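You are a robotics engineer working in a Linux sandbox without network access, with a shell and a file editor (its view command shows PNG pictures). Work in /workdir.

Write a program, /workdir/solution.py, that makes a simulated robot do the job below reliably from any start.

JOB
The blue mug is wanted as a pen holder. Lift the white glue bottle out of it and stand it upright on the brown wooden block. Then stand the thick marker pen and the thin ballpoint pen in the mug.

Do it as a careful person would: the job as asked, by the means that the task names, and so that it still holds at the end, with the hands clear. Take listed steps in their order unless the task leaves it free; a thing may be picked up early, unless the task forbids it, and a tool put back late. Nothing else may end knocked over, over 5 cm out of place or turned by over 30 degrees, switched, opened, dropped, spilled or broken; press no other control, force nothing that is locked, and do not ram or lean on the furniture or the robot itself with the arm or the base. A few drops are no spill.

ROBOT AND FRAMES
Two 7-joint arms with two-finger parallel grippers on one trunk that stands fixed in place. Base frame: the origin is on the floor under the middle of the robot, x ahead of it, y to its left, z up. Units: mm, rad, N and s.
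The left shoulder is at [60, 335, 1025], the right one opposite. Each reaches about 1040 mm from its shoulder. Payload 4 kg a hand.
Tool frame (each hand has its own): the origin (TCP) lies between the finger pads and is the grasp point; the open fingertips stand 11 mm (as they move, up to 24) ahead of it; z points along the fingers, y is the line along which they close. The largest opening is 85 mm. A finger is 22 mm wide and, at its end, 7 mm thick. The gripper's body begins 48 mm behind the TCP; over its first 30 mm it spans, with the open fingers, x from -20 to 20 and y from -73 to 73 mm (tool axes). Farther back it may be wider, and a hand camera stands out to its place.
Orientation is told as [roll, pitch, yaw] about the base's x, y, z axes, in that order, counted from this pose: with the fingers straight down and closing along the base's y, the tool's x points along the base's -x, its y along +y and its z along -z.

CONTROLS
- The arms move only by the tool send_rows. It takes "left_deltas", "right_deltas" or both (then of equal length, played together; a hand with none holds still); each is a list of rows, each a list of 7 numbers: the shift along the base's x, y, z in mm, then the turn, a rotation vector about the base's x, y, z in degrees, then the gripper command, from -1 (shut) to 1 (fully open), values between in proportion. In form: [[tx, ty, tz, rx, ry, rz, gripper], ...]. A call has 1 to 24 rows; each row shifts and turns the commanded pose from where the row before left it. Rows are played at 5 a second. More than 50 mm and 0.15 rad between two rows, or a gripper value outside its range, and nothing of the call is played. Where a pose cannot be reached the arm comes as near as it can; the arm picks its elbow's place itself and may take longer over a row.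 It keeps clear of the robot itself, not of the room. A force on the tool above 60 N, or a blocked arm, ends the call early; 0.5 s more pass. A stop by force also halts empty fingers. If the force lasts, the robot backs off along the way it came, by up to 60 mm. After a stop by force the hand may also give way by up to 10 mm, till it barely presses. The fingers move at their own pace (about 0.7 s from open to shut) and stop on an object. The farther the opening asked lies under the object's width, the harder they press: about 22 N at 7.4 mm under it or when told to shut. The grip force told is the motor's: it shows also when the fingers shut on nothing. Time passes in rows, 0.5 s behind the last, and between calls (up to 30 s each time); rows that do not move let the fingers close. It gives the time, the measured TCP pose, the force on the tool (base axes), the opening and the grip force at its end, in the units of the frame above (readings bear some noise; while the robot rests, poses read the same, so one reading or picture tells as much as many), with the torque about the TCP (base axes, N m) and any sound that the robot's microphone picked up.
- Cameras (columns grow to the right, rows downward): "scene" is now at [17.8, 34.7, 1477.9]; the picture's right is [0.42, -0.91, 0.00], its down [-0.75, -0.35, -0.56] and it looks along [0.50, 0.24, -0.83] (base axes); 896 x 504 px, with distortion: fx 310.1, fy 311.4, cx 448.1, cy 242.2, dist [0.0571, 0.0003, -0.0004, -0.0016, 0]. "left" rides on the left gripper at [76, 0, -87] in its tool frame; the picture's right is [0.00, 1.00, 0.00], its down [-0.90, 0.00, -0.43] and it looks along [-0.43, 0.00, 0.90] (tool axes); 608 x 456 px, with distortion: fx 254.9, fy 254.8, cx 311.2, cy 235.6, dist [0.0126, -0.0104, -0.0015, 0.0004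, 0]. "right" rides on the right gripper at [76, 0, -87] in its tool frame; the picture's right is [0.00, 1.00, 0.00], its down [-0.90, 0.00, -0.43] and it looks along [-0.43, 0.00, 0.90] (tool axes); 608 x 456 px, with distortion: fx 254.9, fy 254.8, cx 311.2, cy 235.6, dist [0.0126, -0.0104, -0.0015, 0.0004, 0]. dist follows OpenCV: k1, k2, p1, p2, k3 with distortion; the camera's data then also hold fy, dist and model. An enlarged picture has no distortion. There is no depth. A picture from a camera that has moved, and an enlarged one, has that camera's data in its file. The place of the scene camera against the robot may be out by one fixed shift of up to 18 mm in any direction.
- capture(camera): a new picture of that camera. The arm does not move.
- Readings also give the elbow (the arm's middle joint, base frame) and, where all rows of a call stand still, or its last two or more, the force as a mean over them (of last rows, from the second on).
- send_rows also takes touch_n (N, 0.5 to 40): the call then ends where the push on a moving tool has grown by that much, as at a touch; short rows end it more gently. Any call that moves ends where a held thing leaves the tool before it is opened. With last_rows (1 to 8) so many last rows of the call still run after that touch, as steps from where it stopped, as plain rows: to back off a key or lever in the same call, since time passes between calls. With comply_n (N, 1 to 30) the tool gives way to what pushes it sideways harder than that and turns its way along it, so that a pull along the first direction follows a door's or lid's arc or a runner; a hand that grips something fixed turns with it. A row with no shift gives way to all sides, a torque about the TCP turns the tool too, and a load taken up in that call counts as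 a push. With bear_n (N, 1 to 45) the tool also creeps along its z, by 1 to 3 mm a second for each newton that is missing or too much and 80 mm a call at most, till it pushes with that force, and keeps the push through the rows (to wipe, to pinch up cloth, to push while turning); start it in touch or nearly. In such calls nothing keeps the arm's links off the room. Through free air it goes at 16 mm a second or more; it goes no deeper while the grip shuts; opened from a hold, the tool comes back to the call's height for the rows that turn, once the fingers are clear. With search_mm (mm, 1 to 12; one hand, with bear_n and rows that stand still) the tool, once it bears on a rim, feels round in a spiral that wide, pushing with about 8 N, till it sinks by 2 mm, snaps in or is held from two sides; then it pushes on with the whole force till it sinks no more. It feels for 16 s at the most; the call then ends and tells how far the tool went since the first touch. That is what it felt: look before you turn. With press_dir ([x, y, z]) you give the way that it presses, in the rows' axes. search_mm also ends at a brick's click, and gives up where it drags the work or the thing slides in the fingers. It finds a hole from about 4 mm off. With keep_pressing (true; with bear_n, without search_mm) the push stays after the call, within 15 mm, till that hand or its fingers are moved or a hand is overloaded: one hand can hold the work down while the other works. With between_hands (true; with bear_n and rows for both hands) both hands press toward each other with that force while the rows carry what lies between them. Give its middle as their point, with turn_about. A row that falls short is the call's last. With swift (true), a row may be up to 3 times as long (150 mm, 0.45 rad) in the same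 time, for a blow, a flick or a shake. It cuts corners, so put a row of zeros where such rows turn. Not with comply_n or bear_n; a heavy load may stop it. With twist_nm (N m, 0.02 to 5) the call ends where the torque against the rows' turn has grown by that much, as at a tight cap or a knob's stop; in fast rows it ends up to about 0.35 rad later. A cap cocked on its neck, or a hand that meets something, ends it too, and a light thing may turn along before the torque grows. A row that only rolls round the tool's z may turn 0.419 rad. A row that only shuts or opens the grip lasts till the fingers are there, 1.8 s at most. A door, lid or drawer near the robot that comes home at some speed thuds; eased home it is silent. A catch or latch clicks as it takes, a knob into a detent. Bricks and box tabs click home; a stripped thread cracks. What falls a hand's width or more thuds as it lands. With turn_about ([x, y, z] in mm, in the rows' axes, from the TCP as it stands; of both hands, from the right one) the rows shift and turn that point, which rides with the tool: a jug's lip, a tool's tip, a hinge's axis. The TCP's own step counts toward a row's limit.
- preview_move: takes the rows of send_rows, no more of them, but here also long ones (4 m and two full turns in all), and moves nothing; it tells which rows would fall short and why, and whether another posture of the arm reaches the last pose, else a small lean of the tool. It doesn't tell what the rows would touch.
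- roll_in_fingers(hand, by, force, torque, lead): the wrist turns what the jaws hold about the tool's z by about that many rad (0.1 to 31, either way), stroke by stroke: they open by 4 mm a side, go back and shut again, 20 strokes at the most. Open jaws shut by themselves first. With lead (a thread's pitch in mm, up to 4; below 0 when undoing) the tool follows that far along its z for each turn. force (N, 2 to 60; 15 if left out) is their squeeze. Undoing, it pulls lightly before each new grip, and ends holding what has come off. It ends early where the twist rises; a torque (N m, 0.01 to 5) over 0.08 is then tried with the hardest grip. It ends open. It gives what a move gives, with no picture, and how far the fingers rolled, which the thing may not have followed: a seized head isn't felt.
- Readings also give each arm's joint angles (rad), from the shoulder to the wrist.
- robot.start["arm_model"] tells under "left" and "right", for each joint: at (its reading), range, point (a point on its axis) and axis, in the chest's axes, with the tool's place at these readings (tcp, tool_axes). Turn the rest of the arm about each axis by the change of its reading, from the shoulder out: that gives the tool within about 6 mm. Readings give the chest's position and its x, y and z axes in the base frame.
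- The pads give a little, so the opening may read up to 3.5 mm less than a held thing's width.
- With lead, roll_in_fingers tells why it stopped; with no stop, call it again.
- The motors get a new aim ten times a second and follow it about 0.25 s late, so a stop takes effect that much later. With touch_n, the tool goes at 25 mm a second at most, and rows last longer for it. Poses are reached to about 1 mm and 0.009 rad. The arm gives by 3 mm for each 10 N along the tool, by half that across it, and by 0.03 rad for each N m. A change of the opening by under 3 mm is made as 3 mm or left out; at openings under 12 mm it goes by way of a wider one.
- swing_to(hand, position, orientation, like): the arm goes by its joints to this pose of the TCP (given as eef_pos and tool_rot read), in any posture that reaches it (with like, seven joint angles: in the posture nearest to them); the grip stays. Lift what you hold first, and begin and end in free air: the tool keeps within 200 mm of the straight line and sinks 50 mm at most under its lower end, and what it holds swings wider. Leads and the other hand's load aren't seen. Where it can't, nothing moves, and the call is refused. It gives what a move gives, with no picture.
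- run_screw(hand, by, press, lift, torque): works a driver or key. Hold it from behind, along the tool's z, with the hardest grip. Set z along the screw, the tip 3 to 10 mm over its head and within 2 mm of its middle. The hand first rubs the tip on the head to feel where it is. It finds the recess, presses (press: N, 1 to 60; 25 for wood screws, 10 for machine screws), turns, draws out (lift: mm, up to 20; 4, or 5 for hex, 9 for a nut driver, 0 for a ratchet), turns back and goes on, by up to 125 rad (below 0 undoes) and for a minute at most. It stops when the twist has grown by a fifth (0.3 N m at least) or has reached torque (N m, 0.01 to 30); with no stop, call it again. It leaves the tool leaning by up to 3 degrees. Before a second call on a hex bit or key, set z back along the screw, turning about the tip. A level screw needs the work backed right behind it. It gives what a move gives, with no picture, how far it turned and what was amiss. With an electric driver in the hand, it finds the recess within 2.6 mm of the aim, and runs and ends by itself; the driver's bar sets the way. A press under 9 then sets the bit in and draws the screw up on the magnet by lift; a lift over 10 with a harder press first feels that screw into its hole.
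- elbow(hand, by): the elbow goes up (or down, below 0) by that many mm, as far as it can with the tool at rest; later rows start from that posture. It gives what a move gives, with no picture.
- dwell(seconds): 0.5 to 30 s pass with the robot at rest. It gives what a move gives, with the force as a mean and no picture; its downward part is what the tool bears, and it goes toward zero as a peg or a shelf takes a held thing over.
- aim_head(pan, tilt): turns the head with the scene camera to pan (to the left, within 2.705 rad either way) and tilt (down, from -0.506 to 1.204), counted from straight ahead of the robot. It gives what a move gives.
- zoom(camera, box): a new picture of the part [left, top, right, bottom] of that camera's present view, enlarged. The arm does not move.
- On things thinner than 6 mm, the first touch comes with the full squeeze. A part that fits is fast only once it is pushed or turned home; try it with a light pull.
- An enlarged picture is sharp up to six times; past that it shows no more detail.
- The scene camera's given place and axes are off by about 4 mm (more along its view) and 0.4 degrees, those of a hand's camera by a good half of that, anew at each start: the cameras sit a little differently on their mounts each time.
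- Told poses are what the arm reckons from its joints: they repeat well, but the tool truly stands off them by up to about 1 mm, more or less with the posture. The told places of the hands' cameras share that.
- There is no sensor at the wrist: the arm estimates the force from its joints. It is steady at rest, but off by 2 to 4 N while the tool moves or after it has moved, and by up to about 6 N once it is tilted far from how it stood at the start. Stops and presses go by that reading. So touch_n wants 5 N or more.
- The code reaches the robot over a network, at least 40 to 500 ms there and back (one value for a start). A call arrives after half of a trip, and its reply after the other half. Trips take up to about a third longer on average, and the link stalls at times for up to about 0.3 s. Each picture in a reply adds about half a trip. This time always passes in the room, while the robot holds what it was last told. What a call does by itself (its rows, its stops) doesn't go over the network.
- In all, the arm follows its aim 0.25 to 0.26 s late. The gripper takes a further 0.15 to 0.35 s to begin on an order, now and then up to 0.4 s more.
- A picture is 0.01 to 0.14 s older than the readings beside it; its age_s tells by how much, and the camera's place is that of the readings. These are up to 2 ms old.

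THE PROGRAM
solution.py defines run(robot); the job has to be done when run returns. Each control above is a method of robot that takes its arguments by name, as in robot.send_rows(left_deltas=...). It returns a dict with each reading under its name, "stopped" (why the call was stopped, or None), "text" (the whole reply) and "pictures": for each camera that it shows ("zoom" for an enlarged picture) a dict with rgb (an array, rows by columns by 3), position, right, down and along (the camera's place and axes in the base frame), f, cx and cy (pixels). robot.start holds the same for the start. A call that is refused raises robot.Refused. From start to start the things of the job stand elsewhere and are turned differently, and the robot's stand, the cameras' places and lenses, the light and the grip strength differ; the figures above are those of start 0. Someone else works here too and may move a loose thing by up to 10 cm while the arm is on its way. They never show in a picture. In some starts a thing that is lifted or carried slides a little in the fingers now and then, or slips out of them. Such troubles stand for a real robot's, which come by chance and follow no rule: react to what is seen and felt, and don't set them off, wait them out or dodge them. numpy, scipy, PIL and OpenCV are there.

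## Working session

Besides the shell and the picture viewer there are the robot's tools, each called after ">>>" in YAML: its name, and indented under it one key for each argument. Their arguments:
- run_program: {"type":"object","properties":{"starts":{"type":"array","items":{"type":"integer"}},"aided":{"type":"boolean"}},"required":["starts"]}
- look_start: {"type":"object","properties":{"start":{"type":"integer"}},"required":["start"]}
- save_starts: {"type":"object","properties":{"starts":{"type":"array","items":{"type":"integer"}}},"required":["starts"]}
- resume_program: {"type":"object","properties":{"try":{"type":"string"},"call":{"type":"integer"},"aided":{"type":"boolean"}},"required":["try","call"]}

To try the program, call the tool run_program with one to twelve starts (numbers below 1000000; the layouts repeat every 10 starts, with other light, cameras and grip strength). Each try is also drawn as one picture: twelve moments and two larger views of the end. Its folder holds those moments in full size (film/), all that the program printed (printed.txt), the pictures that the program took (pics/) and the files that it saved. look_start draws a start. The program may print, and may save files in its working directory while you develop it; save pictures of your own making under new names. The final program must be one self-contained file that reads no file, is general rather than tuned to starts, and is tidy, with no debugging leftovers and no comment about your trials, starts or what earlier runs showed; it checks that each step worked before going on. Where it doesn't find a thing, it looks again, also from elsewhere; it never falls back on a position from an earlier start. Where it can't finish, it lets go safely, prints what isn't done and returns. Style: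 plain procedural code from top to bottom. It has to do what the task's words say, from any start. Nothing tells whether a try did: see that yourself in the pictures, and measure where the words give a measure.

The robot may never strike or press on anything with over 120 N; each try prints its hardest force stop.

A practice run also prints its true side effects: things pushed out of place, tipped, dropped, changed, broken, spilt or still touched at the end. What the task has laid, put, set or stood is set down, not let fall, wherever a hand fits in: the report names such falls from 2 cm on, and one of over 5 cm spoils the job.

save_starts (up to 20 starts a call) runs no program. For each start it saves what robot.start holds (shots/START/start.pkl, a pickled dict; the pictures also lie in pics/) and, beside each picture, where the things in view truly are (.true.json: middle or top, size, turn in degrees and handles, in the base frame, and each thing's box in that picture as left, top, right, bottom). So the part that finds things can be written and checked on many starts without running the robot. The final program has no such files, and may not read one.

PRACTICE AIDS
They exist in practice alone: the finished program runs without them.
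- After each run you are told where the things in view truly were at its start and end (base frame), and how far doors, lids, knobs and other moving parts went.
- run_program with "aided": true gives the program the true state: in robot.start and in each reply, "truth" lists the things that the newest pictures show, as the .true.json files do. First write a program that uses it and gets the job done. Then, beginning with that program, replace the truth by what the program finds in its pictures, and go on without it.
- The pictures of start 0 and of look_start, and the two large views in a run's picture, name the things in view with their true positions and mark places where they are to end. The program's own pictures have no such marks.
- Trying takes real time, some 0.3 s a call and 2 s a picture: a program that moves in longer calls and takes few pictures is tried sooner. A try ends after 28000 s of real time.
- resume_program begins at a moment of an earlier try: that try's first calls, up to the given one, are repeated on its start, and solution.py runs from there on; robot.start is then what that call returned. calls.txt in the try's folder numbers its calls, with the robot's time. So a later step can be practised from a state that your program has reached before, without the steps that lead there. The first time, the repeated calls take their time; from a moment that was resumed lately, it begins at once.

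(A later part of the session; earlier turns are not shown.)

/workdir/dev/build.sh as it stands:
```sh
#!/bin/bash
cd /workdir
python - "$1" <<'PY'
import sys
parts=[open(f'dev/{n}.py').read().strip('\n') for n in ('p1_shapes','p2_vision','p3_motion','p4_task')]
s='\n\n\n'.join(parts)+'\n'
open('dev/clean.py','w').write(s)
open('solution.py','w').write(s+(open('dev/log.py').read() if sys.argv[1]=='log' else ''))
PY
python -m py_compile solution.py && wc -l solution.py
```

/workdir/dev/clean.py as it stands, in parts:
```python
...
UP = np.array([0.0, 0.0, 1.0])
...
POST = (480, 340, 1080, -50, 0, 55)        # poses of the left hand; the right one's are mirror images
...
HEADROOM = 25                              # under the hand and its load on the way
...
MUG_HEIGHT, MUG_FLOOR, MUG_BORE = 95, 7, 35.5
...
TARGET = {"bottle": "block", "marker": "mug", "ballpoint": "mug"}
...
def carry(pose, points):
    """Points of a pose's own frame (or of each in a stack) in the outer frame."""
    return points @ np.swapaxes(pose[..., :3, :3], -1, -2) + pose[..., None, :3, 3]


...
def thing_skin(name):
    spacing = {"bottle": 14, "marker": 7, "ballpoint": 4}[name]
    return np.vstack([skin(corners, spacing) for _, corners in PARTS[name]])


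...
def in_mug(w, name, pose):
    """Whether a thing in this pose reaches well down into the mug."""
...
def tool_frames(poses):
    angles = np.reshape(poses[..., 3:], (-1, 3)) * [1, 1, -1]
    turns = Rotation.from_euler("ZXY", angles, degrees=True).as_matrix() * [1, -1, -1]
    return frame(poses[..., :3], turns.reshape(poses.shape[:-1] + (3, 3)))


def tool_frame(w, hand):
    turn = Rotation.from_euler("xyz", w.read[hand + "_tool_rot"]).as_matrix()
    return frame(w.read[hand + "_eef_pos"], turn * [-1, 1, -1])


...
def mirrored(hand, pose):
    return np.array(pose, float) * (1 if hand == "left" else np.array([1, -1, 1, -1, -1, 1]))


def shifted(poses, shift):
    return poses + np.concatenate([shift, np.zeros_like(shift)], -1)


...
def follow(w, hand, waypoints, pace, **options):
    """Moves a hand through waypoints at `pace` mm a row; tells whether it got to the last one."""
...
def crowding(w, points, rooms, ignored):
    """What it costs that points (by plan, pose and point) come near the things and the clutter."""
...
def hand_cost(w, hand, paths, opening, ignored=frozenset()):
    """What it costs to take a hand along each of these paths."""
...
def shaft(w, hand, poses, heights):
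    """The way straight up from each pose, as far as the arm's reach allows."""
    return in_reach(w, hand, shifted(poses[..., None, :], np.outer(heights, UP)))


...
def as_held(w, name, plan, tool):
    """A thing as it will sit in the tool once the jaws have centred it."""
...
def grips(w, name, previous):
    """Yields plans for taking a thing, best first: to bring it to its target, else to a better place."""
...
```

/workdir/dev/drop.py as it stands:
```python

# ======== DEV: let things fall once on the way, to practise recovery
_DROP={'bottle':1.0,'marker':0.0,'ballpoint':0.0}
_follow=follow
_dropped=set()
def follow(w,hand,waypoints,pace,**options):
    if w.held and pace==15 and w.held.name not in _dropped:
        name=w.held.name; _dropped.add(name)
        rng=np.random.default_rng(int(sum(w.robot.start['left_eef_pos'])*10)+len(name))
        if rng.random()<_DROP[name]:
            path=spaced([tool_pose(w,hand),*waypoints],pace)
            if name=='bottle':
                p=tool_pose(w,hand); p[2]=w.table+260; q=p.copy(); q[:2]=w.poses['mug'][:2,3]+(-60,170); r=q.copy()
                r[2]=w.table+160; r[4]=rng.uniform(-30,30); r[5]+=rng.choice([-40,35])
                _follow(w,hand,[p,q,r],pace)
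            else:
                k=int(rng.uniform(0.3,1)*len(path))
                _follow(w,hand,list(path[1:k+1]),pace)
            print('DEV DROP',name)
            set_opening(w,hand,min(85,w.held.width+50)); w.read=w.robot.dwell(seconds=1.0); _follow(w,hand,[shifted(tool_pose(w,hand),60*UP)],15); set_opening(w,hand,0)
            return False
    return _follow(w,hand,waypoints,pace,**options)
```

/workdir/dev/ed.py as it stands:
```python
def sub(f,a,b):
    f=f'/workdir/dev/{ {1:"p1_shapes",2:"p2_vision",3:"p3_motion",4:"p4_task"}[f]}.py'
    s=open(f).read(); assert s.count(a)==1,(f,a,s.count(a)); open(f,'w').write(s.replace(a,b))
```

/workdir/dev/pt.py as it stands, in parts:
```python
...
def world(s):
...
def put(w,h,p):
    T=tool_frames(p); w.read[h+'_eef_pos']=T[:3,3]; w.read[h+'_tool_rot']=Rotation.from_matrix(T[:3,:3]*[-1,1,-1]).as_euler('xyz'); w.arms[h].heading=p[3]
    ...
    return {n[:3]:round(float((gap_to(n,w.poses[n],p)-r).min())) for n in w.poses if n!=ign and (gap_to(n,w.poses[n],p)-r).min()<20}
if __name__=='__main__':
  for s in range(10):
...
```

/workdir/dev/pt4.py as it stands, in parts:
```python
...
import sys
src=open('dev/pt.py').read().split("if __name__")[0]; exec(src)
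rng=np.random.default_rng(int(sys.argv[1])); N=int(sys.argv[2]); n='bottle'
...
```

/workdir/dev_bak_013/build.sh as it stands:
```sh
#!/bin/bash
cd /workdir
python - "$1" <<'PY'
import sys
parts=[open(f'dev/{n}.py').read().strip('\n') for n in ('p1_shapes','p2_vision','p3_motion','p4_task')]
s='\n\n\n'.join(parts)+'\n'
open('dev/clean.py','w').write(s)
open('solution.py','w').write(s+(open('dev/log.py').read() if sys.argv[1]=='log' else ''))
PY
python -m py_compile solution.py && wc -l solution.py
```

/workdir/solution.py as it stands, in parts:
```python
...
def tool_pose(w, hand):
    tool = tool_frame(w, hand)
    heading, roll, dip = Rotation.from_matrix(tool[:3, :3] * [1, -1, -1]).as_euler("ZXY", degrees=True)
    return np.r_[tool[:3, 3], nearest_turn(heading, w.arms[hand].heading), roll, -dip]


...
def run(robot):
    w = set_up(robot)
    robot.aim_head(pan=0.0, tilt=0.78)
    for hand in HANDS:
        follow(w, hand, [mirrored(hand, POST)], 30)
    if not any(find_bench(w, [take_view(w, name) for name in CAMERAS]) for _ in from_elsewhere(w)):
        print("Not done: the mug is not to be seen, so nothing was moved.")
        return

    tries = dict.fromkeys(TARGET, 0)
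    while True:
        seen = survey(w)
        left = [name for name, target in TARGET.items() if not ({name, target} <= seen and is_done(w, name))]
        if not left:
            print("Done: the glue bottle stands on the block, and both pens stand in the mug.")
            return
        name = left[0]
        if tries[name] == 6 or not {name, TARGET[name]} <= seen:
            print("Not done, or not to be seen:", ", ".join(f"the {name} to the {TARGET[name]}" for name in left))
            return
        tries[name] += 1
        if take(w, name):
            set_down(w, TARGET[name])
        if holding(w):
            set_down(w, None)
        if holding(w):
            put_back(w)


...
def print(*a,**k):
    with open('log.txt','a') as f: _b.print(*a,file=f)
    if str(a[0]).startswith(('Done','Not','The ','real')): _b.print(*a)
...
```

```bash
cd /workdir; bash dev/ev.sh 025_start86 025_start87 025_start89 | cut -c1-170
```

```text
== 025_start86
  plan right cost1.02 goal[761,15,922,27,0,40] ('right',0,40) 
  plan right cost1.08 goal[886,-87,936,26,0,40]  [9.3 0.  0.  0.  0.  0. ]
DEV DROP bottle
The bottle has left the fingers.
  NO PLAN
LOOK4 bot m0.79 s1.9 @[694,177,852] y93 e90 d[0,-1,0]
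  plan right cost1.14 goal[689,173,913,39,0,40] ('right',0,40) 
The bottle is not held well enough to be carried.
   t105 r n24 [688,173,938,39,0,41] w28.8 q[0.8,0.9,0.3,1.1,-0.5,0.5,0.3] touch
   t140 r n4 [688,173,941,39,0,40] w15.5 q[0.8,0.9,0.3,1.1,-0.5,0.5,0.3] STOP stopped in row 4 (right hand): the held thing left the tool; the commanded
The bottle has slid down and hangs by its nozzle.
The bottle is not held well enough to be carried.
   t142 r n24 [689,174,941,39,0,40] w15.5 q[0.8,0.9,0.3,1.1,-0.5,0.5,0.3] touch
  plan right cost1.35 goal[886,-88,936,28,0,40]  [10.9  0.   0.   0.   0.   0. ]
   t201 r n24 [888,-86,936,28,0,40] w29.2 q[0.3,1.0,0.2,0.8,-0.5,0.7,0.5] touch
  plan left cost1.25 goal[579,94,791,96,0,-36] ('left',-1,36,0,20) 
   t248 l n24 [579,93,789,96,0,-36] w38.2 q[0.2,0.9,0.1,1.7,-1.1,0.8,-0.9] touch
  plan left cost1.38 goal[773,17,902,-46,-1,46]  [-21.4  -1.    7.9   1.7  -3.1   1.5]
   t261 l n24 [647,65,871,65,-1,-9] w0.0 q[0.5,1.0,0.3,0.9,-0.4,1.3,-1.3] STOP stopped in row 13 (left hand): the held thing left the tool; the commanded
The marker has left the fingers.
  NO PLAN
LOOK18 mar m0.64 s2.5 @[625,31,773] y-111 e0 d[1,1,-1]
  plan right cost1.39 goal[603,-25,791,-111,0,-36] ('right',1,36,0,20) 
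   t306 r n24 [604,-26,790,-111,0,-36] w38.5 q[0.1,0.9,-0.3,1.7,-0.8,0.3,-1.4] touch
  plan right cost1.36 goal[769,26,899,43,-2,45]  [16.4 -2.2  8.3  1.1  1.9 -2.1]
   t318 r n24 [649,-9,859,-84,-1,-15] w0.0 q[0.4,1.0,0.1,0.9,-0.3,1.2,-1.7] STOP stopped in row 11 (right hand): the held thing left the tool; the commanded
The marker has left the fingers.
  NO PLAN
LOOK22 mar m0.68 s2.6 @[639,33,774] y-88 e0 d[1,0,0]
  plan left cost1.32 goal[637,93,792,92,0,-36] ('left',-1,36,0,20) 
LOOK24 mar m0.76 s2.4 @[613,-37,774] y-90 e0 d[0,1,0]
   t377 l n24 [613,24,789,91,0,-36] w38.2 q[0.2,1.0,0.0,1.4,-0.9,0.8,-1.2] touch
   t382 l n4 [613,24,816,90,-1,-36] w0.0 q[0.2,0.9,0.0,1.4,-0.9,0.9,-1.2] STOP stopped in row 4 (left hand): the held thing left the tool; the commanded p
The marker has left the fingers.
LOOK27 mar m0.74 s2.5 @[613,-36,774] y-90 e0 d[1,0,0]
   t429 l n24 [614,24,789,90,0,-36] w38.9 q[0.3,1.0,0.1,1.4,-1.0,0.9,-1.1] touch
  plan left cost1.52 goal[774,13,900,-8,3,46]  [15.8  3.2  7.7  4.7  0.  -1.6]
LOOK33 mar m0.66 s1.1 @[792,11,842] y133 e-82 d[2,-3,3]
  plan left cost1.59 goal[670,-81,792,90,0,-36] ('left',-1,36,0,20) 
LOOK35 blo m0.54 s0.8 @[901,-75,765] y123 e90 d[7,9,0]
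   t516 l n24 [670,-84,790,89,0,-36] w28.8 q[0.3,1.2,-0.1,1.0,-0.6,0.9,-1.5] touch
  plan left cost3.24 goal[747,20,897,-53,5,46]  [-28.8   5.1   7.5 -12.    1.3   8.7]
LOOK37 blo m0.88 s1.3 @[894,-84,765] y97 e90 d[0,0,0]
LOOK40 mar m0.74 s1.1 @[785,15,838] y156 e-70 d[-5,1,-1] | bal m0.66 s1.0 @[774,-1,829] y102 e-73 d[3,-3,1]
Done: the glue bottle stands on the block,and both pens stand in the mug.
real 513 cpu 92
== 025_start87
  plan right cost0.89 goal[761,18,923,27,0,40] ('right',0,40) 
  plan right cost2.01 goal[826,-174,936,-16,0,40]  [-27.2   0.    0.    0.    0.    0. ]
DEV DROP bottle
The bottle has left the fingers.
  NO PLAN
LOOK4 bot m0.77 s2.4 @[703,176,786] y-86 e0 d[1,1,0]
  plan right cost2.53 goal[697,176,795,184,0,-42] ('right',1,42,0,20) 
LOOK7 mar m0.53 s0.8 @[640,36,775] y-114 e0 d[9,-6,1]
  plan right cost1.07 goal[823,-186,884,42,0,48]  [30.9  0.   0.   0.   0.   0. ]
LOOK8 mar m0.70 s2.2 @[634,42,775] y-123 e0 d[3,0,1]
   t120 r n24 [824,-184,878,43,0,48] w64.7 q[-0.3,1.0,-0.6,1.2,-0.2,0.4,1.1] touch
  plan left cost2.09 goal[602,-8,793,-123,0,-36] ('left',1,36,0,20) 
   t156 l n24 [599,-13,789,-122,0,-36] w38.0 q[0.9,1.2,0.1,0.9,0.5,1.3,1.1] touch
  plan left cost1.20 goal[774,13,902,-30,2,40]  [-6.2  1.6  6.8  4.  -1.4 -3.5]
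LOOK17 mar m0.62 s1.5 @[791,5,838] y-54 e83 d[6,-1,-1]
  plan left cost1.60 goal[671,-84,791,90,0,-36] ('left',-1,36,0,20) 
   t234 l n24 [671,-81,789,90,0,-36] w28.7 q[0.3,1.2,-0.2,1.0,-0.5,0.9,-1.6] touch
  plan left cost3.55 goal[732,11,891,20,2,59]  [ 43.9   1.7  -5.2 -11.4   4.3   8.3]
LOOK21 mar m0.65 s0.6 @[789,6,839] y-79 e78 d[4,0,0]
LOOK24 bal UNSEEN m-0.76 s1.3 d[10,6,10]
LOOK25 bal UNSEEN m-0.68 s1.4 d[10,6,9]
LOOK26 bal m0.53 s1.1 @[749,14,829] y5 e-75 d[2,-2,0]
Done: the glue bottle stands on the block,and both pens stand in the mug.
real 305 cpu 62
== 025_start89
  plan right cost1.30 goal[762,68,924,30,0,40] ('right',0,40) 
  plan right cost0.65 goal[846,-130,938,7,0,40]  [-8.1  0.   0.   0.   0.   0. ]
DEV DROP bottle
The bottle has left the fingers.
  NO PLAN
LOOK4 bot m0.81 s2.9 @[635,148,787] y-46 e0 d[1,0,1] | mar m0.75 s2.3 @[693,-13,775] y158 e0 d[1,1,2]
  plan left cost1.48 goal[633,146,797,-136,0,-36] ('left',1,36,0,20) 
  plan left cost0.75 goal[846,-122,879,-45,0,54]  [-14.7   0.    0.    0.    0.    0. ]
   t102 l n24 [844,-121,879,-45,0,55] w64.8 q[0.3,1.2,-0.3,0.9,-0.4,0.2,0.8] touch
  plan right cost1.33 goal[637,8,793,159,0,-36] ('right',1,36,0,20) 
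   t135 r n24 [636,10,790,158,0,-36] w38.1 q[0.9,1.0,0.2,1.4,0.7,0.7,1.4] touch
  plan right cost1.33 goal[775,73,902,28,-3,45]  [-1.  -2.7  9.2  2.8 -1.9 -0.2]
LOOK16 mar m0.66 s1.6 @[785,79,839] y42 e71 d[-2,-3,0]
  plan left cost1.57 goal[669,-35,793,91,0,-36] ('left',-1,36,0,20) 
   t208 l n24 [670,-37,791,90,0,-36] w28.8 q[0.3,1.1,-0.0,1.1,-0.8,0.9,-1.4] touch
  plan left cost5.19 goal[733,52,894,15,6,54]  [ 36.5   5.6  -0.2 -20.9   0.1   6.1]
  plan left cost4.47 goal[736,74,894,28,-2,53]  [ 47.8  -2.1   0.9 -15.3  10.3   7.1]
LOOK24 bal m0.64 s0.9 @[759,96,831] y16 e-79 d[5,6,1]
Done: the glue bottle stands on the block,and both pens stand in the mug.
real 274 cpu 54
```

```bash
cd /workdir; python - <<'EOF'
import sys; sys.path.insert(0,'dev')
from ed import sub
sub(4,'tries[name] == 6','tries[name] == 10')
s=open('dev/drop.py').read()
s=s.replace("{'bottle':1.0,'marker':0.0,'ballpoint':0.0}","{'bottle':0.0,'marker':1.0,'ballpoint':1.0}").replace("w.held.width+50","w.held.width+(50 if name=='bottle' else 6)").replace("print('DEV DROP',name)","print('DEV DROP',name,tool_pose(w,hand))")
open('dev/drop.py','w').write(s)
EOF
bash dev/build.sh log; cat dev/drop.py >> solution.py
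```

```text
1316 solution.py
```

>>> run_program:
  starts: [90,91,92,93,94,95]
  aided: true

```text
start 90: the program ran to its end; ended at 359 s after 198 calls; force stops 0; side effects: none; picture: runs/026_start90/film.png
truly, at the start (base frame, mm): glue bottle middle [770.0, 120.0, 859.0], turned -90.0 degrees; burnishing block middle [834.0, -59.0, 776.0], turned -85.0 degrees; marker pen middle [594.0, -38.0, 774.0], turned -115.0 degrees; mug middle [770.0, 102.0, 812.0], turned -90.0 degrees; ballpoint pen middle [670.0, -40.0, 769.0], turned -90.0 degrees; scrubbing brush middle [707.0, -210.0, 802.0], turned 0.0 degrees
truly, at the end (base frame, mm): glue bottle middle [836.0, -58.0, 874.0], turned -98.0 degrees; burnishing block middle [834.0, -59.0, 776.0], turned -85.0 degrees; marker pen middle [783.0, 116.0, 839.0], turned -17.0 degrees; mug middle [762.0, 104.0, 812.0], turned -99.0 degrees; ballpoint pen middle [759.0, 101.0, 831.0], turned -36.0 degrees; scrubbing brush middle [707.0, -210.0, 802.0], turned 0.0 degrees
truly, parts that move: desk lamp switch slides from 0 (shut) to 2 (open) mm: -0 at the start, -0 to -0 on the way, -0 at the end
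The marker has left the fingers.
The ballpoint has left the fingers.
Done: the glue bottle stands on the block, and both pens stand in the mug.
real 395 cpu 78

start 91: the program ran to its end; ended at 282 s after 175 calls; force stops 0; side effects: none; picture: runs/026_start91/film.png
truly, at the start (base frame, mm): glue bottle middle [820.0, 120.0, 859.0], turned -90.0 degrees; burnishing block middle [866.0, -79.0, 776.0], turned -21.0 degrees; marker pen middle [677.0, 226.0, 774.0], turned -153.0 degrees; mug middle [820.0, 102.0, 812.0], turned -90.0 degrees; ballpoint pen middle [720.0, -40.0, 769.0], turned -90.0 degrees
truly, at the end (base frame, mm): glue bottle middle [867.0, -76.0, 874.0], turned -145.0 degrees; burnishing block middle [866.0, -79.0, 776.0], turned -21.0 degrees; marker pen middle [829.0, 118.0, 839.0], turned 45.0 degrees; mug middle [820.0, 102.0, 812.0], turned -90.0 degrees; ballpoint pen middle [1005.0, 47.0, 769.0], turned -5.0 degrees; scrubbing brush middle [757.0, -210.0, 802.0], turned 0.0 degrees
truly, parts that move: desk lamp switch slides from 0 (shut) to 2 (open) mm: -0 at the start, -0 to -0 on the way, -0 at the end
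The marker has left the fingers.
The ballpoint has left the fingers.
Not done, or not to be seen: the ballpoint to the mug
real 343 cpu 82

start 92: the program ran to its end; ended at 367 s after 194 calls; force stops 0; side effects: none; picture: runs/026_start92/film.png
truly, at the start (base frame, mm): glue bottle middle [820.0, 70.0, 859.0], turned -90.0 degrees; burnishing block middle [917.0, 100.0, 776.0], turned -85.0 degrees; marker pen middle [641.0, -152.0, 774.0], turned 123.0 degrees; mug middle [820.0, 52.0, 812.0], turned -90.0 degrees; ballpoint pen middle [720.0, -90.0, 769.0], turned -90.0 degrees
truly, at the end (base frame, mm): glue bottle middle [919.0, 98.0, 874.0], turned -86.0 degrees; burnishing block middle [917.0, 100.0, 776.0], turned -85.0 degrees; marker pen middle [839.0, 75.0, 839.0], turned 10.0 degrees; mug middle [820.0, 53.0, 812.0], turned -90.0 degrees; ballpoint pen middle [813.0, 53.0, 831.0], turned -91.0 degrees; scrubbing brush middle [757.0, -260.0, 802.0], turned 0.0 degrees
truly, parts that move: desk lamp switch slides from 0 (shut) to 2 (open) mm: -0 at the start, -0 to -0 on the way, -0 at the end
The marker has left the fingers.
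The ballpoint has left the fingers.
Done: the glue bottle stands on the block, and both pens stand in the mug.
real 395 cpu 86

start 93: the program ran to its end; ended at 405 s after 222 calls; force stops 0; side effects: none; picture: runs/026_start93/film.png
truly, at the start (base frame, mm): glue bottle middle [720.0, 70.0, 859.0], turned -90.0 degrees; burnishing block middle [715.0, -96.0, 776.0], turned -92.0 degrees; marker pen middle [561.0, -74.0, 774.0], turned 60.0 degrees; mug middle [720.0, 52.0, 812.0], turned -90.0 degrees; ballpoint pen middle [620.0, -90.0, 769.0], turned -90.0 degrees; scrubbing brush middle [657.0, -260.0, 802.0], turned 0.0 degrees
truly, at the end (base frame, mm): glue bottle middle [715.0, -95.0, 874.0], turned -95.0 degrees; burnishing block middle [715.0, -96.0, 776.0], turned -92.0 degrees; marker pen middle [738.0, 87.0, 839.0], turned 49.0 degrees; mug middle [725.0, 55.0, 812.0], turned -84.0 degrees; ballpoint pen middle [743.0, 71.0, 830.0], turned 60.0 degrees; scrubbing brush middle [657.0, -260.0, 802.0], turned 0.0 degrees; belt blank middle [690.0, 456.0, 737.0], its own corners [[1100.0, 463.0, 770.0], [486.0, 473.0, 771.0], [466.0, 453.0, 489.0], [1010.0, 433.0, 773.0]], 100% lying open; belt blank middle [703.0, 433.0, 733.0], its own corners [[1125.0, 423.0, 761.0], [496.0, 471.0, 765.0], [486.0, 376.0, 491.0], [1036.0, 398.0, 769.0]], 100% lying open; belt blank middle [687.0, 447.0, 726.0], its own corners [[1102.0, 452.0, 761.0], [476.0, 438.0, 618.0], [482.0, 370.0, 459.0], [1015.0, 421.0, 772.0]], 100% lying open; belt blank middle [702.0, 460.0, 734.0], its own corners [[1127.0, 455.0, 762.0], [471.0, 423.0, 489.0], [470.0, 405.0, 494.0], [1035.0, 434.0, 770.0]], 100% lying open; belt blank middle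 [723.0, 438.0, 731.0], its own corners [[1180.0, 431.0, 761.0], [491.0, 474.0, 764.0], [484.0, 380.0, 473.0], [1119.0, 413.0, 766.0]], 100% lying open; belt blank middle [703.0, 432.0, 718.0], its own corners [[1143.0, 408.0, 761.0], [492.0, 462.0, 761.0], [488.0, 434.0, 418.0], [1083.0, 389.0, 761.0]], 100% lying open; belt blank middle [692.0, 498.0, 717.0], its own corners [[1063.0, 488.0, 772.0], [424.0, 524.0, 695.0], [422.0, 495.0, 389.0], [1152.0, 460.0, 766.0]], 100% lying open; belt blank middle [670.0, 447.0, 692.0], its own corners [[1093.0, 437.0, 769.0], [452.0, 493.0, 588.0], [455.0, 462.0, 319.0], [761.0, 398.0, 766.0]], 100% lying open; belt blank middle [721.0, 471.0, 730.0], its own corners [[1180.0, 467.0, 761.0], [470.0, 444.0, 463.0], [470.0, 426.0, 466.0], [1029.0, 449.0, 770.0]], 100% lying open
The marker has left the fingers.
The marker has left the fingers.
The ballpoint has left the fingers.
Done: the glue bottle stands on the block, and both pens stand in the mug.
real 411 cpu 83

start 94: the program ran to its end; ended at 361 s after 190 calls; force stops 0; side effects: none; picture: runs/026_start94/film.png
truly, at the start (base frame, mm): glue bottle middle [720.0, 20.0, 859.0], turned -90.0 degrees; burnishing block middle [748.0, -173.0, 776.0], turned 145.0 degrees; marker pen middle [566.0, 81.0, 774.0], turned 113.0 degrees; mug middle [720.0, 2.0, 812.0], turned -90.0 degrees; ballpoint pen middle [620.0, -140.0, 769.0], turned -90.0 degrees; scrubbing brush middle [657.0, -310.0, 802.0], turned 0.0 degrees
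truly, at the end (base frame, mm): glue bottle middle [751.0, -169.0, 874.0], turned -69.0 degrees; burnishing block middle [748.0, -173.0, 776.0], turned 145.0 degrees; marker pen middle [728.0, 37.0, 839.0], turned -121.0 degrees; mug middle [720.0, 0.0, 812.0], turned -90.0 degrees; ballpoint pen middle [741.0, 25.0, 830.0], turned 69.0 degrees; scrubbing brush middle [657.0, -310.0, 802.0], turned 0.0 degrees; belt blank middle [690.0, 406.0, 737.0], its own corners [[1100.0, 413.0, 770.0], [486.0, 423.0, 771.0], [466.0, 403.0, 489.0], [1010.0, 383.0, 773.0]], 100% lying open; belt blank middle [687.0, 397.0, 726.0], its own corners [[1102.0, 402.0, 761.0], [476.0, 388.0, 618.0], [482.0, 320.0, 459.0], [1015.0, 371.0, 772.0]], 100% lying open; belt blank middle [702.0, 410.0, 734.0], its own corners [[1127.0, 405.0, 762.0], [471.0, 373.0, 489.0], [470.0, 355.0, 494.0], [1035.0, 384.0, 770.0]], 100% lying open; belt blank middle [703.0, 383.0, 733.0], its own corners [[1125.0, 373.0, 761.0], [496.0, 421.0, 765.0], [486.0, 326.0, 491.0], [1036.0, 348.0, 769.0]], 100% lying open; belt blank middle [692.0, 448.0, 717.0], its own corners [[1063.0, 438.0, 772.0], [424.0, 474.0, 695.0], [422.0, 445.0, 389.0], [1152.0, 410.0, 766.0]], 100% lying open; belt blank middle [723.0, 388.0, 731.0], its own corners [[1180.0, 381.0, 761.0], [491.0, 424.0, 764.0], [484.0, 330.0, 473.0], [1119.0, 363.0, 766.0]], 100% lying open; belt blank middle [701.0, 457.0, 718.0], its own corners [[1164.0, 472.0, 768.0], [425.0, 475.0, 404.0], [426.0, 457.0, 403.0], [983.0, 432.0, 770.0]], 100% lying open; belt blank middle [670.0, 397.0, 692.0], its own corners [[1093.0, 387.0, 769.0], [452.0, 443.0, 588.0], [455.0, 412.0, 319.0], [761.0, 348.0, 766.0]], 100% lying open; belt blank middle [692.0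, 433.0, 718.0], its own corners [[707.0, 456.0, 766.0], [465.0, 437.0, 540.0], [470.0, 406.0, 410.0], [1044.0, 409.0, 770.0]], 100% lying open; belt blank middle [703.0, 382.0, 718.0], its own corners [[1143.0, 358.0, 761.0], [492.0, 412.0, 761.0], [488.0, 384.0, 418.0], [1083.0, 339.0, 761.0]], 100% lying open
The marker has left the fingers.
The ballpoint has left the fingers.
Done: the glue bottle stands on the block, and both pens stand in the mug.
real 379 cpu 71

start 95: the program ran to its end; ended at 384 s after 231 calls; force stops 0; side effects: none; picture: runs/026_start95/film.png
truly, at the start (base frame, mm): glue bottle middle [820.0, 70.0, 859.0], turned -90.0 degrees; burnishing block middle [887.0, -125.0, 776.0], turned 177.0 degrees; marker pen middle [634.0, -50.0, 774.0], turned 72.0 degrees; mug middle [820.0, 52.0, 812.0], turned -90.0 degrees; ballpoint pen middle [720.0, -90.0, 769.0], turned -90.0 degrees; scrubbing brush middle [757.0, -260.0, 802.0], turned 0.0 degrees
truly, at the end (base frame, mm): glue bottle middle [891.0, -125.0, 874.0], turned -132.0 degrees; burnishing block middle [887.0, -125.0, 776.0], turned 177.0 degrees; marker pen middle [840.0, 62.0, 839.0], turned 7.0 degrees; mug middle [820.0, 52.0, 812.0], turned -90.0 degrees; ballpoint pen middle [824.0, 81.0, 823.0], turned 175.0 degrees; scrubbing brush middle [757.0, -260.0, 802.0], turned 0.0 degrees
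truly, parts that move: desk lamp switch slides from 0 (shut) to 2 (open) mm: -0 at the start, -0 to -0 on the way, -0 at the end
The marker has left the fingers.
The ballpoint has left the fingers.
The ballpoint has left the fingers.
Done: the glue bottle stands on the block, and both pens stand in the mug.
real 412 cpu 89
```

```bash
cd /workdir; bash dev/ev.sh 026_start90 026_start91 026_start93 026_start95 | cut -c1-150 | grep -v "touch$\|NO PLAN"; grep -h -A6 "DEV DROP" runs/026_start9[24]/log.txt | grep "DEV"
```

```text
== 026_start90
  plan left cost0.95 goal[762,122,922,-17,0,40] ('left',0,40) 
  plan left cost0.80 goal[827,-55,938,-25,0,40]  [2.2 0.  0.  0.  0.  0. ]
  plan left cost2.65 goal[617,19,792,80,0,-42] ('left',-1,42,15,20) 
  plan left cost1.35 goal[761,106,904,-16,6,42]  [ 0.4  6.4  6.1 -2.5 -3.2 -0.3]
DEV DROP marker [727.7  73.2 962.2  17.    4.7  19.7]
The marker has left the fingers.
LOOK10 mar m0.61 s2.1 @[757,58,774] y-161 e0 d[0,2,-1]
  plan left cost1.73 goal[701,38,792,-161,0,-36] ('left',1,36,0,20) 
LOOK13 mug m0.80 s0.5 @[782,141,766] y-162 e90 d[-3,23,-7]
  plan left cost1.34 goal[785,136,903,4,2,44]  [19.2  2.3  8.   2.2 -1.2 -2.3]
LOOK14 mug m0.87 s1.7 @[766,123,766] y-99 e90 d[1,0,1]
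LOOK17 mar m0.59 s1.7 @[784,117,840] y-11 e76 d[1,1,1]
  plan left cost2.17 goal[669,17,792,90,0,-36] ('left',-1,36,0,20) 
  plan left cost4.07 goal[742,129,898,44,-3,49]  [ 60.   -3.1   5.5 -11.4   9.    9. ]
DEV DROP ballpoint [693.3  53.9 879.6  80.5  -1.2 -10. ]
The ballpoint has left the fingers.
LOOK21 bal m0.52 s2.8 @[690,32,770] y-98 e0 d[0,4,1]
  plan right cost4.86 goal[683,-24,792,-98,0,-36] ('right',1,36,0,20) 
  plan right cost4.90 goal[755,82,898,55,4,53]  [ 23.    4.5   1.3  -7.3 -19.4   9.7]
LOOK28 bal m0.54 s0.8 @[759,102,832] y-146 e88 d[0,1,1]
Done: the glue bottle stands on the block,and both pens stand in the mug.
real 395 cpu 78
== 026_start91
  plan left cost1.48 goal[806,116,919,14,0,50] ('left',30,50) 
  plan left cost2.01 goal[859,-74,934,-41,0,50]  [-13.4   0.    0.    0.    0.    0. ]
  plan left cost1.61 goal[624,195,789,-153,0,-36] ('left',1,36,0,20) 
  plan left cost1.47 goal[825,132,901,-6,-4,45]  [ 9.9 -3.9  9.3 -1.4  3.1 -1.2]
DEV DROP marker [ 703.4  175.6  889.  -107.5   -2.     1.5]
The marker has left the fingers.
LOOK10 mar m0.67 s2.4 @[705,180,774] y-106 e0 d[1,-1,0]
  plan right cost1.65 goal[688,122,792,-106,0,-36] ('right',1,36,0,20) 
  plan right cost1.59 goal[823,107,899,41,2,52]  [10.8  2.3  2.4  7.7 -1.5 -2. ]
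LOOK16 mar m0.61 s1.5 @[825,119,841] y-21 e87 d[-4,1,2]
  plan left cost1.91 goal[718,16,793,91,0,-36] ('left',-1,36,0,20) 
  plan left cost4.84 goal[790,87,893,22,2,54]  [ 39.2   2.4   0.4 -10.6 -17.2   5.5]
DEV DROP ballpoint [ 786.3   77.  1023.4   29.6    2.2   46.2]
The ballpoint has left the fingers.
LOOK20 bal m0.48 s1.4 @[1004,46,770] y-4 e0 d[-1,-1,1]
Not done,or not to be seen: the ballpoint to the mug
real 343 cpu 82
== 026_start93
  plan left cost0.71 goal[715,72,919,-22,0,40] ('left',0,40) 
  plan left cost0.55 goal[711,-93,934,-31,0,40]  [2.8 0.  0.  0.  0.  0. ]
  plan right cost4.35 goal[532,-127,789,-105,0,-36] ('right',-1,36,15,20) 
  plan right cost1.50 goal[724,74,901,8,-3,48]  [-22.6  -2.7   5.8   7.6  -1.3  -1.1]
DEV DROP marker [662.    8.9 917.7 -36.6  -2.   23. ]
The marker has left the fingers.
LOOK10 mar m0.70 s2.2 @[708,-2,775] y163 e0 d[3,-1,1]
  plan right cost1.39 goal[650,15,793,163,0,-36] ('right',1,36,0,20) 
   t160 r n4 [650,14,818,163,0,-36] w0.0 q[0.6,1.0,-0.2,1.3,1.1,0.8,1.3] STOP stopped in row 4 (right hand): the held thing left the tool; the command
The marker has left the fingers.
LOOK13 mar m0.72 s2.2 @[706,-3,775] y161 e0 d[3,-1,1]
  plan right cost1.24 goal[720,74,901,32,-2,44]  [ 0.5 -1.5  6.7  2.4  3.6 -1.9]
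LOOK20 mar m0.66 s1.7 @[736,86,840] y47 e72 d[-2,-1,1]
  plan left cost1.64 goal[620,-32,793,91,0,-42] ('left',-1,42,0,20) 
  plan left cost4.26 goal[682,70,898,17,0,49]  [ 39.3  -0.1  -1.1 -18.8   3.7   7.1]
DEV DROP ballpoint [644.5  10.1 879.5  70.7   0.   -4.6]
The ballpoint has left the fingers.
LOOK24 bal m0.52 s2.8 @[643,4,770] y-109 e0 d[1,0,1]
  plan right cost4.09 goal[625,-49,793,-109,0,-36] ('right',1,36,0,20) 
  plan right cost4.19 goal[732,48,899,59,0,47]  [ 28.8   0.2   6.7  11.7 -16.8   8.6]
LOOK31 bal m0.66 s0.7 @[744,71,830] y63 e72 d[1,0,0]
Done: the glue bottle stands on the block,and both pens stand in the mug.
real 411 cpu 83
== 026_start95
  plan right cost1.08 goal[808,63,920,28,0,50] ('right',0,50) 
LOOK2 bot m0.74 s1.6 @[821,69,857] y-96 e90 d[1,-1,-2]
  plan right cost1.67 goal[878,-123,933,-15,0,50]  [-28.8   0.    0.    0.    0.    0. ]
  plan right cost1.96 goal[617,-106,790,-109,0,-30] ('right',-1,30,0,20) 
  plan right cost1.76 goal[818,81,897,14,-2,52]  [-14.1  -2.3   8.   -3.5   7.7  -2. ]
   t103 r n24 [674,-52,860,-86,-1,-8] w0.0 q[0.4,1.0,0.0,0.8,-0.2,1.3,-1.8] STOP stopped in row 10 (right hand): the held thing left the tool; the com
DEV DROP marker [674.2 -52.2 860.4 -85.9  -0.8  -7.6]
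The marker has left the fingers.
LOOK10 mar m0.72 s2.9 @[666,-27,774] y91 e0 d[1,-2,0]
  plan left cost1.36 goal[664,33,792,91,0,-36] ('left',1,36,0,20) 
LOOK12 mar m0.79 s2.1 @[650,-110,774] y93 e0 d[0,-2,0]
  plan left cost1.56 goal[825,62,902,2,0,46]  [21.9  0.3  8.   2.7 -6.2 -1. ]
LOOK18 mar m0.65 s1.5 @[839,63,839] y-1 e73 d[-1,1,0]
  plan left cost1.94 goal[720,-35,792,90,0,-36] ('left',-1,36,0,20) 
  plan left cost3.98 goal[787,77,894,27,-3,55]  [ 45.1  -3.2  -1.  -10.5  13.2   7. ]
DEV DROP ballpoint [684.3  64.3 892.3  65.1  -1.5  12.6]
The ballpoint has left the fingers.
LOOK22 bal m0.57 s2.9 @[668,81,770] y-81 e0 d[0,-2,1]
  plan left cost1.18 goal[659,136,792,99,0,-36] ('left',-1,36,0,20) 
  plan left cost4.58 goal[797,76,894,39,-4,50]  [57.7 -3.7  4.2 -9.  11.4  5.3]
   t294 l n24 [695,123,854,88,-1,-14] w0.0 q[0.3,1.0,0.2,0.9,-0.5,1.2,-1.5] STOP stopped in row 8 (left hand): the held thing left the tool; the comma
The ballpoint has left the fingers.
LOOK26 bal m0.57 s2.8 @[681,90,770] y-74 e0 d[0,-1,1]
  plan left cost1.16 goal[665,144,792,106,0,-36] ('left',-1,36,0,20) 
  plan left cost3.89 goal[795,80,892,22,-3,53]  [40.1 -2.8  1.1 -6.1 14.4  4.2]
LOOK33 bal m0.68 s0.9 @[828,77,825] y175 e-59 d[4,-4,2]
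Done: the glue bottle stands on the block,and both pens stand in the mug.
real 412 cpu 89
DEV DROP marker [681.8 -18.2 893.5  89.8  -1.6   8.5]
DEV DROP ballpoint [705.8  67.2 896.3  45.7   0.6  19.9]
DEV DROP marker [600.3  26.1 860.6 -61.1  -0.1 -29.9]
DEV DROP ballpoint [625.2 -14.2 884.7  63.5   1.1   5.5]
```

```bash
cd /workdir; python - <<'EOF'
import sys; sys.path.insert(0,'dev')
from ed import sub
sub(3,'''def park(w, hand):''','''def lifting_way(w, height):
    """The way up for a thing just gripped; if it lies under the mug's handle, it is drawn out first."""
    hand, name = w.held.hand, w.held.name
    here, axis = tool_pose(w, hand), (tool_frame(w, hand) @ w.held.grip)[:3, 2]
    draws, rises = np.arange(-120, 121, 15) * w.held.lying, np.arange(5, MUG_HEIGHT, 5)
    paths = shifted(here, draws[:, None, None] * axis * [1, 1, 0] + np.outer(rises, UP))
    load = carry(tool_frames(paths) @ w.held.grip, thing_skin(name))
    cost = np.abs(draws) / 20 + hand_cost(w, hand, paths, w.held.width, {name}) + crowding(w, load, 0, {name})
    return paths[np.argmin(cost), rises <= height]


def park(w, hand):''')
sub(4,'''    lift = 60 if in_mug(w, name, w.poses[name]) else HEADROOM
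    lifted = follow(w, hand, shaft(w, hand, tool_pose(w, hand), np.linspace(10, lift, 4)), 8)
''','''    lifted = follow(w, hand, lifting_way(w, 60 if in_mug(w, name, w.poses[name]) else HEADROOM), 8)
''')
EOF
bash dev/build.sh log; cat dev/rp.py; grep -n "" runs/026_start90/log.txt | sed -n '/LOOK12/,/LOOK14/p' | cut -c1-200; grep -n "" runs/026_start90/calls.txt | sed -n 75,100p | tr '\n' ' '
```

```text
1326 solution.py
import pickle,glob,time,sys,json,copy
exec(open('dev/clean.py').read())
np.set_printoptions(precision=1,suppress=True,linewidth=220)
NM={'mug':'mug','bottle':'glue bottle','block':'burnishing block','marker':'marker pen','ballpoint':'ballpoint pen'}
def load(f):
    d=pickle.load(open(f,'rb'))
    for p in d['pics'].values(): p['rgb']=cv2.imdecode(p['rgb'],1)
    b=d['before']
    w=SimpleNamespace(backdrop=None,read=d['read'],arms=d['arms'],poses=dict(b['poses']),held=b['held'] and SimpleNamespace(**b['held']),belief=b['belief'],table=b['table'],
        cameras={k:SimpleNamespace(**v) for k,v in b['cameras'].items()})
    w.robot=SimpleNamespace(zoom=lambda camera,box:{'pictures':{'zoom':d['pics'][camera]}})
    return w,d
def true_pose(w,n,t):
    tb,w.table=w.table,765.; c=np.array(t['centre'][:2]); a=np.radians(t['yaw'])
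    if n=='mug': c=c-18*np.array([np.cos(a),np.sin(a)])
    p=resting_pose(w,n,n in PENS,[*c,a*60]); w.table=tb
    if n in PENS: p[:2,3]+=c-on_axis(p,LENGTH[n]/2)[:2]
    return p
def overlay(w,d,view):
    im=d['pics'][view.camera]['rgb'][...,::-1].copy(); im[~view.free]=im[~view.free]//4*3+np.uint8([0,0,50])
    for n,p in w.poses.items():
        for _,c in PARTS[n]:
            px,dd=project(view,carry(p,c))
            if dd.min()>15: cv2.polylines(im,[outline(px)],True,(0,255,0),1,cv2.LINE_AA,shift=4)
    return cv2.resize(im,(int(im.shape[1]*456/im.shape[0]),456))
def report(w,d,seen):
    s=''
    for n in PARTS:
        if n not in w.poses: s+=f' | {n[:3]} NONE'; continue
        p=w.poses[n]; fit=judge(evidence_for(w,n,w.views),n,p); c=on_axis(p,LENGTH[n]/2) if n in LENGTH else p[:3,3]
        s+=f" | {n[:3]}{'' if n in seen else ' held' if w.held and w.held.name==n else ' UNSEEN'} m{fit.match:.2f} s{fit.shown:.1f}"
        t=d['truth'].get(NM[n])
        if t:
            if n=='mug': c=carry(p,np.array([[18.,0,47]]))[0]
            if n=='block': c=c+11*UP
            s+=f" d{(c-t['centre']).round().astype(int).tolist()}".replace(', ',',')
    return f'tb{w.table:.1f}'+s
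71:LOOK12 tb765.5 cpu2.1  | mug m0.86 s0.7 d[1,0,1] | bot m0.74 s1.3 d[-1,0,1] | blo m0.89 s1.5 d[1,2,1] | mar m0.62 s1.6 d[3,3,0] | bal m0.67 s1.7 d[0,-2,1]
72:  plan left cost1.72 goal[703, 40, 792, -162, 0, -36] ('left', 1, 36, 0, 20)  cpu0.3
73:   t150 l n1 [703, 40, 837, -162, 0, -36] w38.0 F[-1.1, 0.2, 1.1] q[0.5, 0.9, -0.2, 1.3, 1.0, 0.8, 1.5]  
74:   t153 l n9 [703, 39, 805, -162, 0, -36] w38.0 F[-2.1, 3.4, 3.1] q[0.6, 1.0, -0.1, 1.3, 1.0, 0.7, 1.4]  
75:   t158 l n24 [703, 40, 790, -162, 0, -36] w38.0 F[-1.9, 2.0, 2.9] q[0.6, 1.0, -0.1, 1.3, 1.1, 0.7, 1.4] STOP stopped in row 22 (left hand): the force on the tool changed by as much as  
76:   t159 l n2 [703, 40, 792, -162, 0, -36] w38.0 F[-1.1, 1.6, 0.4] q[0.6, 1.0, -0.1, 1.3, 1.0, 0.7, 1.4]  
77:   t160 l n1 [703, 40, 792, -162, 0, -36] w18.0 F[-1.1, 1.6, 0.4] q[0.6, 1.0, -0.1, 1.3, 1.0, 0.7, 1.4]  
78:   t162 l n4 [703, 39, 817, -162, 0, -36] w18.0 F[-0.9, -1.2, -1.8] q[0.5, 1.0, -0.2, 1.3, 1.0, 0.7, 1.5]  
79:LOOK13 tb765.5 cpu1.8  | mug m0.80 s0.5 @[782, 141, 766] y-162 e90 d[-3,23,-7] | bot m0.73 s1.4 d[-1,1,1] | blo m0.87 s1.5 d[1,1,1] | mar held m0.78 s0.9 @[761, 61, 797] y-162 e2 d[3,4,-3] | bal m0
80:   grip foot [-92.6   2.   93.7] top [14.4  2.  11.3] axis [ 45.4  -0.  -35. ]
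81:CLOSE_IN {'mug'} marker
82:  plan left cost1.34 goal[785, 136, 903, 4, 2, 44]  [19.2  2.3  8.   2.2 -1.2 -2.3] cpu0.6
83:   t170 l n24 [672, 107, 958, -115, 1, -2] w18.0 F[-3.2, 1.0, 1.3] q[0.2, 0.9, -0.4, 0.7, 0.4, 1.5, 1.5]  
84:   t176 l n24 [781, 114, 1015, -43, 2, 28] w18.0 F[0.1, 0.2, -1.1] q[0.1, 0.8, -0.3, 0.8, 0.0, 1.1, 0.5]  
85:   t179 l n15 [801, 132, 1017, 4, 2, 44] w18.0 F[-1.3, 0.6, 0.5] q[0.6, 0.7, 0.3, 1.2, 0.2, 0.6, -0.6]  
86:LOOK14 tb765.5 cpu1.9  | mug m0.87 s1.7 @[766, 123, 766] y-99 e90 d[1,0,1] | bot m0.75 s1.9 d[-1,1,1] | blo m0.84 s1.2 d[1,1,1] | mar held m0.67 s1.7 @[808, 136, 958] y-11 e81 d[0,1,0] | bal m0.57 
75:75 130.8 s preview_move 76:76 135.9 s send_rows 77:77 136.0 s zoom 78:78 136.4 s zoom 79:79 136.7 s zoom 80:80 138.9 s preview_move 81:81 146.3 s send_rows 82:82 146.4 s zoom 83:83 146.8 s zoom 84:84 147.1 s zoom 85:85 150.2 s send_rows 86:86 152.7 s send_rows 87:87 157.7 s send_rows 88:88 158.7 s send_rows 89:89 160.1 s send_rows 90:90 161.7 s send_rows 91:91 161.9 s zoom 92:92 162.2 s zoom 93:93 162.5 s zoom 94:94 164.9 s preview_move 95:95 170.3 s send_rows 96:96 175.8 s send_rows 97:97 179.4 s send_rows 98:98 179.6 s zoom 99:99 179.9 s zoom 100:100 180.2 s zoom 
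```

```bash
cd /workdir; cat > dev/pt5.py <<'EOF'
import sys,pickle
src=open('dev/pt.py').read().split("if __name__")[0]; exec(src)
def check(w,k,tag):
    g=next(grips(w,k,None)); h=g.hand; put(w,h,g.goal); w.held=as_held(w,k,g,tool_frames(g.goal)); w.arms[h].opening=0
    t=time.time(); way=lifting_way(w,60 if k=='bottle' else 25); print(tag,k,g.key,(way[0]-g.goal)[:3],(way[-1]-g.goal)[:3],len(way),round(time.time()-t,2))
    w.held=None; put(w,h,mirrored(h,POST))
import time
w=world(0); d=pickle.load(open('runs/026_start90/look12.pkl','rb')); w.poses=d['after']; check(w,'marker','handle')
for s in range(10):
    w=world(s)
    for k in TARGET: check(w,k,s)
EOF
python dev/pt5.py
```

```text
handle marker ('left', 1, 42, 0, 20) [-85. -28.   5.] [-85. -28.  25.] 5 0.19
0 bottle ('left', 0, 40) [0. 0. 5.] [ 0.  0. 60.] 12 0.12
0 marker ('right', 1, 30, 0, 20) [0. 0. 5.] [ 0.  0. 25.] 5 0.05
0 ballpoint ('left', -1, 36, 0, 20) [0. 0. 5.] [ 0.  0. 25.] 5 0.07
1 bottle ('left', -30, 50) [0. 0. 5.] [ 0.  0. 60.] 12 0.09
1 marker ('left', 1, 36, 0, 20) [0. 0. 5.] [ 0.  0. 25.] 5 0.05
1 ballpoint ('left', -1, 36, 0, 20) [0. 0. 5.] [ 0.  0. 25.] 5 0.06
2 bottle ('left', 15, 50) [0. 0. 5.] [ 0.  0. 60.] 12 0.1
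2 marker ('right', 1, 36, 0, 20) [0. 0. 5.] [ 0.  0. 25.] 5 0.05
2 ballpoint ('left', -1, 36, 0, 20) [0. 0. 5.] [ 0.  0. 25.] 5 0.06
3 bottle ('left', 0, 40) [0. 0. 5.] [ 0.  0. 60.] 12 0.12
3 marker ('right', -1, 36, 15, 20) [0. 0. 5.] [ 0.  0. 25.] 5 0.05
3 ballpoint ('right', 1, 36, 0, 20) [0. 0. 5.] [ 0.  0. 25.] 5 0.06
4 bottle ('right', 0, 40) [0. 0. 5.] [ 0.  0. 60.] 12 0.1
4 marker ('right', -1, 36, 0, 20) [0. 0. 5.] [ 0.  0. 25.] 5 0.06
4 ballpoint ('left', -1, 36, 0, 20) [0. 0. 5.] [ 0.  0. 25.] 5 0.05
5 bottle ('right', 0, 50) [0. 0. 5.] [ 0.  0. 60.] 12 0.07
5 marker ('right', -1, 36, 0, 20) [0. 0. 5.] [ 0.  0. 25.] 5 0.05
5 ballpoint ('left', -1, 36, 0, 20) [0. 0. 5.] [ 0.  0. 25.] 5 0.07
6 bottle ('right', 0, 40) [0. 0. 5.] [ 0.  0. 60.] 12 0.12
6 marker ('left', -1, 36, 0, 20) [0. 0. 5.] [ 0.  0. 25.] 5 0.05
6 ballpoint ('left', -1, 36, 0, 20) [0. 0. 5.] [ 0.  0. 25.] 5 0.05
7 bottle ('right', 0, 40) [0. 0. 5.] [ 0.  0. 60.] 12 0.06
7 marker ('left', 1, 36, 0, 20) [0. 0. 5.] [ 0.  0. 25.] 5 0.04
7 ballpoint ('left', -1, 36, 0, 20) [0. 0. 5.] [ 0.  0. 25.] 5 0.06
8 bottle ('right', 0, 50) [0. 0. 5.] [ 0.  0. 60.] 12 0.09
8 marker ('left', -1, 36, 0, 20) [0. 0. 5.] [ 0.  0. 25.] 5 0.04
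8 ballpoint ('left', -1, 36, 0, 20) [0. 0. 5.] [ 0.  0. 25.] 5 0.05
9 bottle ('right', 0, 40) [0. 0. 5.] [ 0.  0. 60.] 12 0.08
9 marker ('right', -1, 36, 0, 20) [0. 0. 5.] [ 0.  0. 25.] 5 0.05
9 ballpoint ('left', -1, 36, 0, 20) [0. 0. 5.] [ 0.  0. 25.] 5 0.05
```

```bash
cd /workdir; awk 'length>118 {print FILENAME": "FNR": "length": "$0}' dev/p[1-4]_*.py; python -m pyflakes dev/clean.py 2>&1 | head; python - <<'EOF'
import ast,re
s=open('/workdir/dev/clean.py').read(); t=ast.parse(s)
names=[n.name for n in t.body if isinstance(n,ast.FunctionDef)]+[x.id for n in t.body if isinstance(n,ast.Assign) for tt in n.targets for x in ast.walk(tt) if isinstance(x,ast.Name)]
print([n for n in names if len(re.findall(r'\b'+n+r'\b',s))<2])
EOF
```

```text
dev/p2_vision.py: 414: 119:         off = [np.cross(within(view.told @ errors[view.camera], centres[i] + shifts[i]), ray) for i, view, ray in rays]
dev/p3_motion.py: 244: 123:         placing = np.r_[over_target, bearing(over_target - w.arms[hand].shoulder), 0, choice.upright - 10 * (name in PENS)]
dev/p3_motion.py: 270: 119:     plans = sorted((plan for plan in plans if plan.risk < TOO_COSTLY), key=lambda plan: plan.cost - (plan.key == keep))
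dev/p4_task.py: 187: 120:             size=np.array(picture["rgb"].shape[1::-1]), f=picture["f"], centre=np.array([picture["cx"], picture["cy"]]),
python3.13: No module named pyflakes
['run']
```

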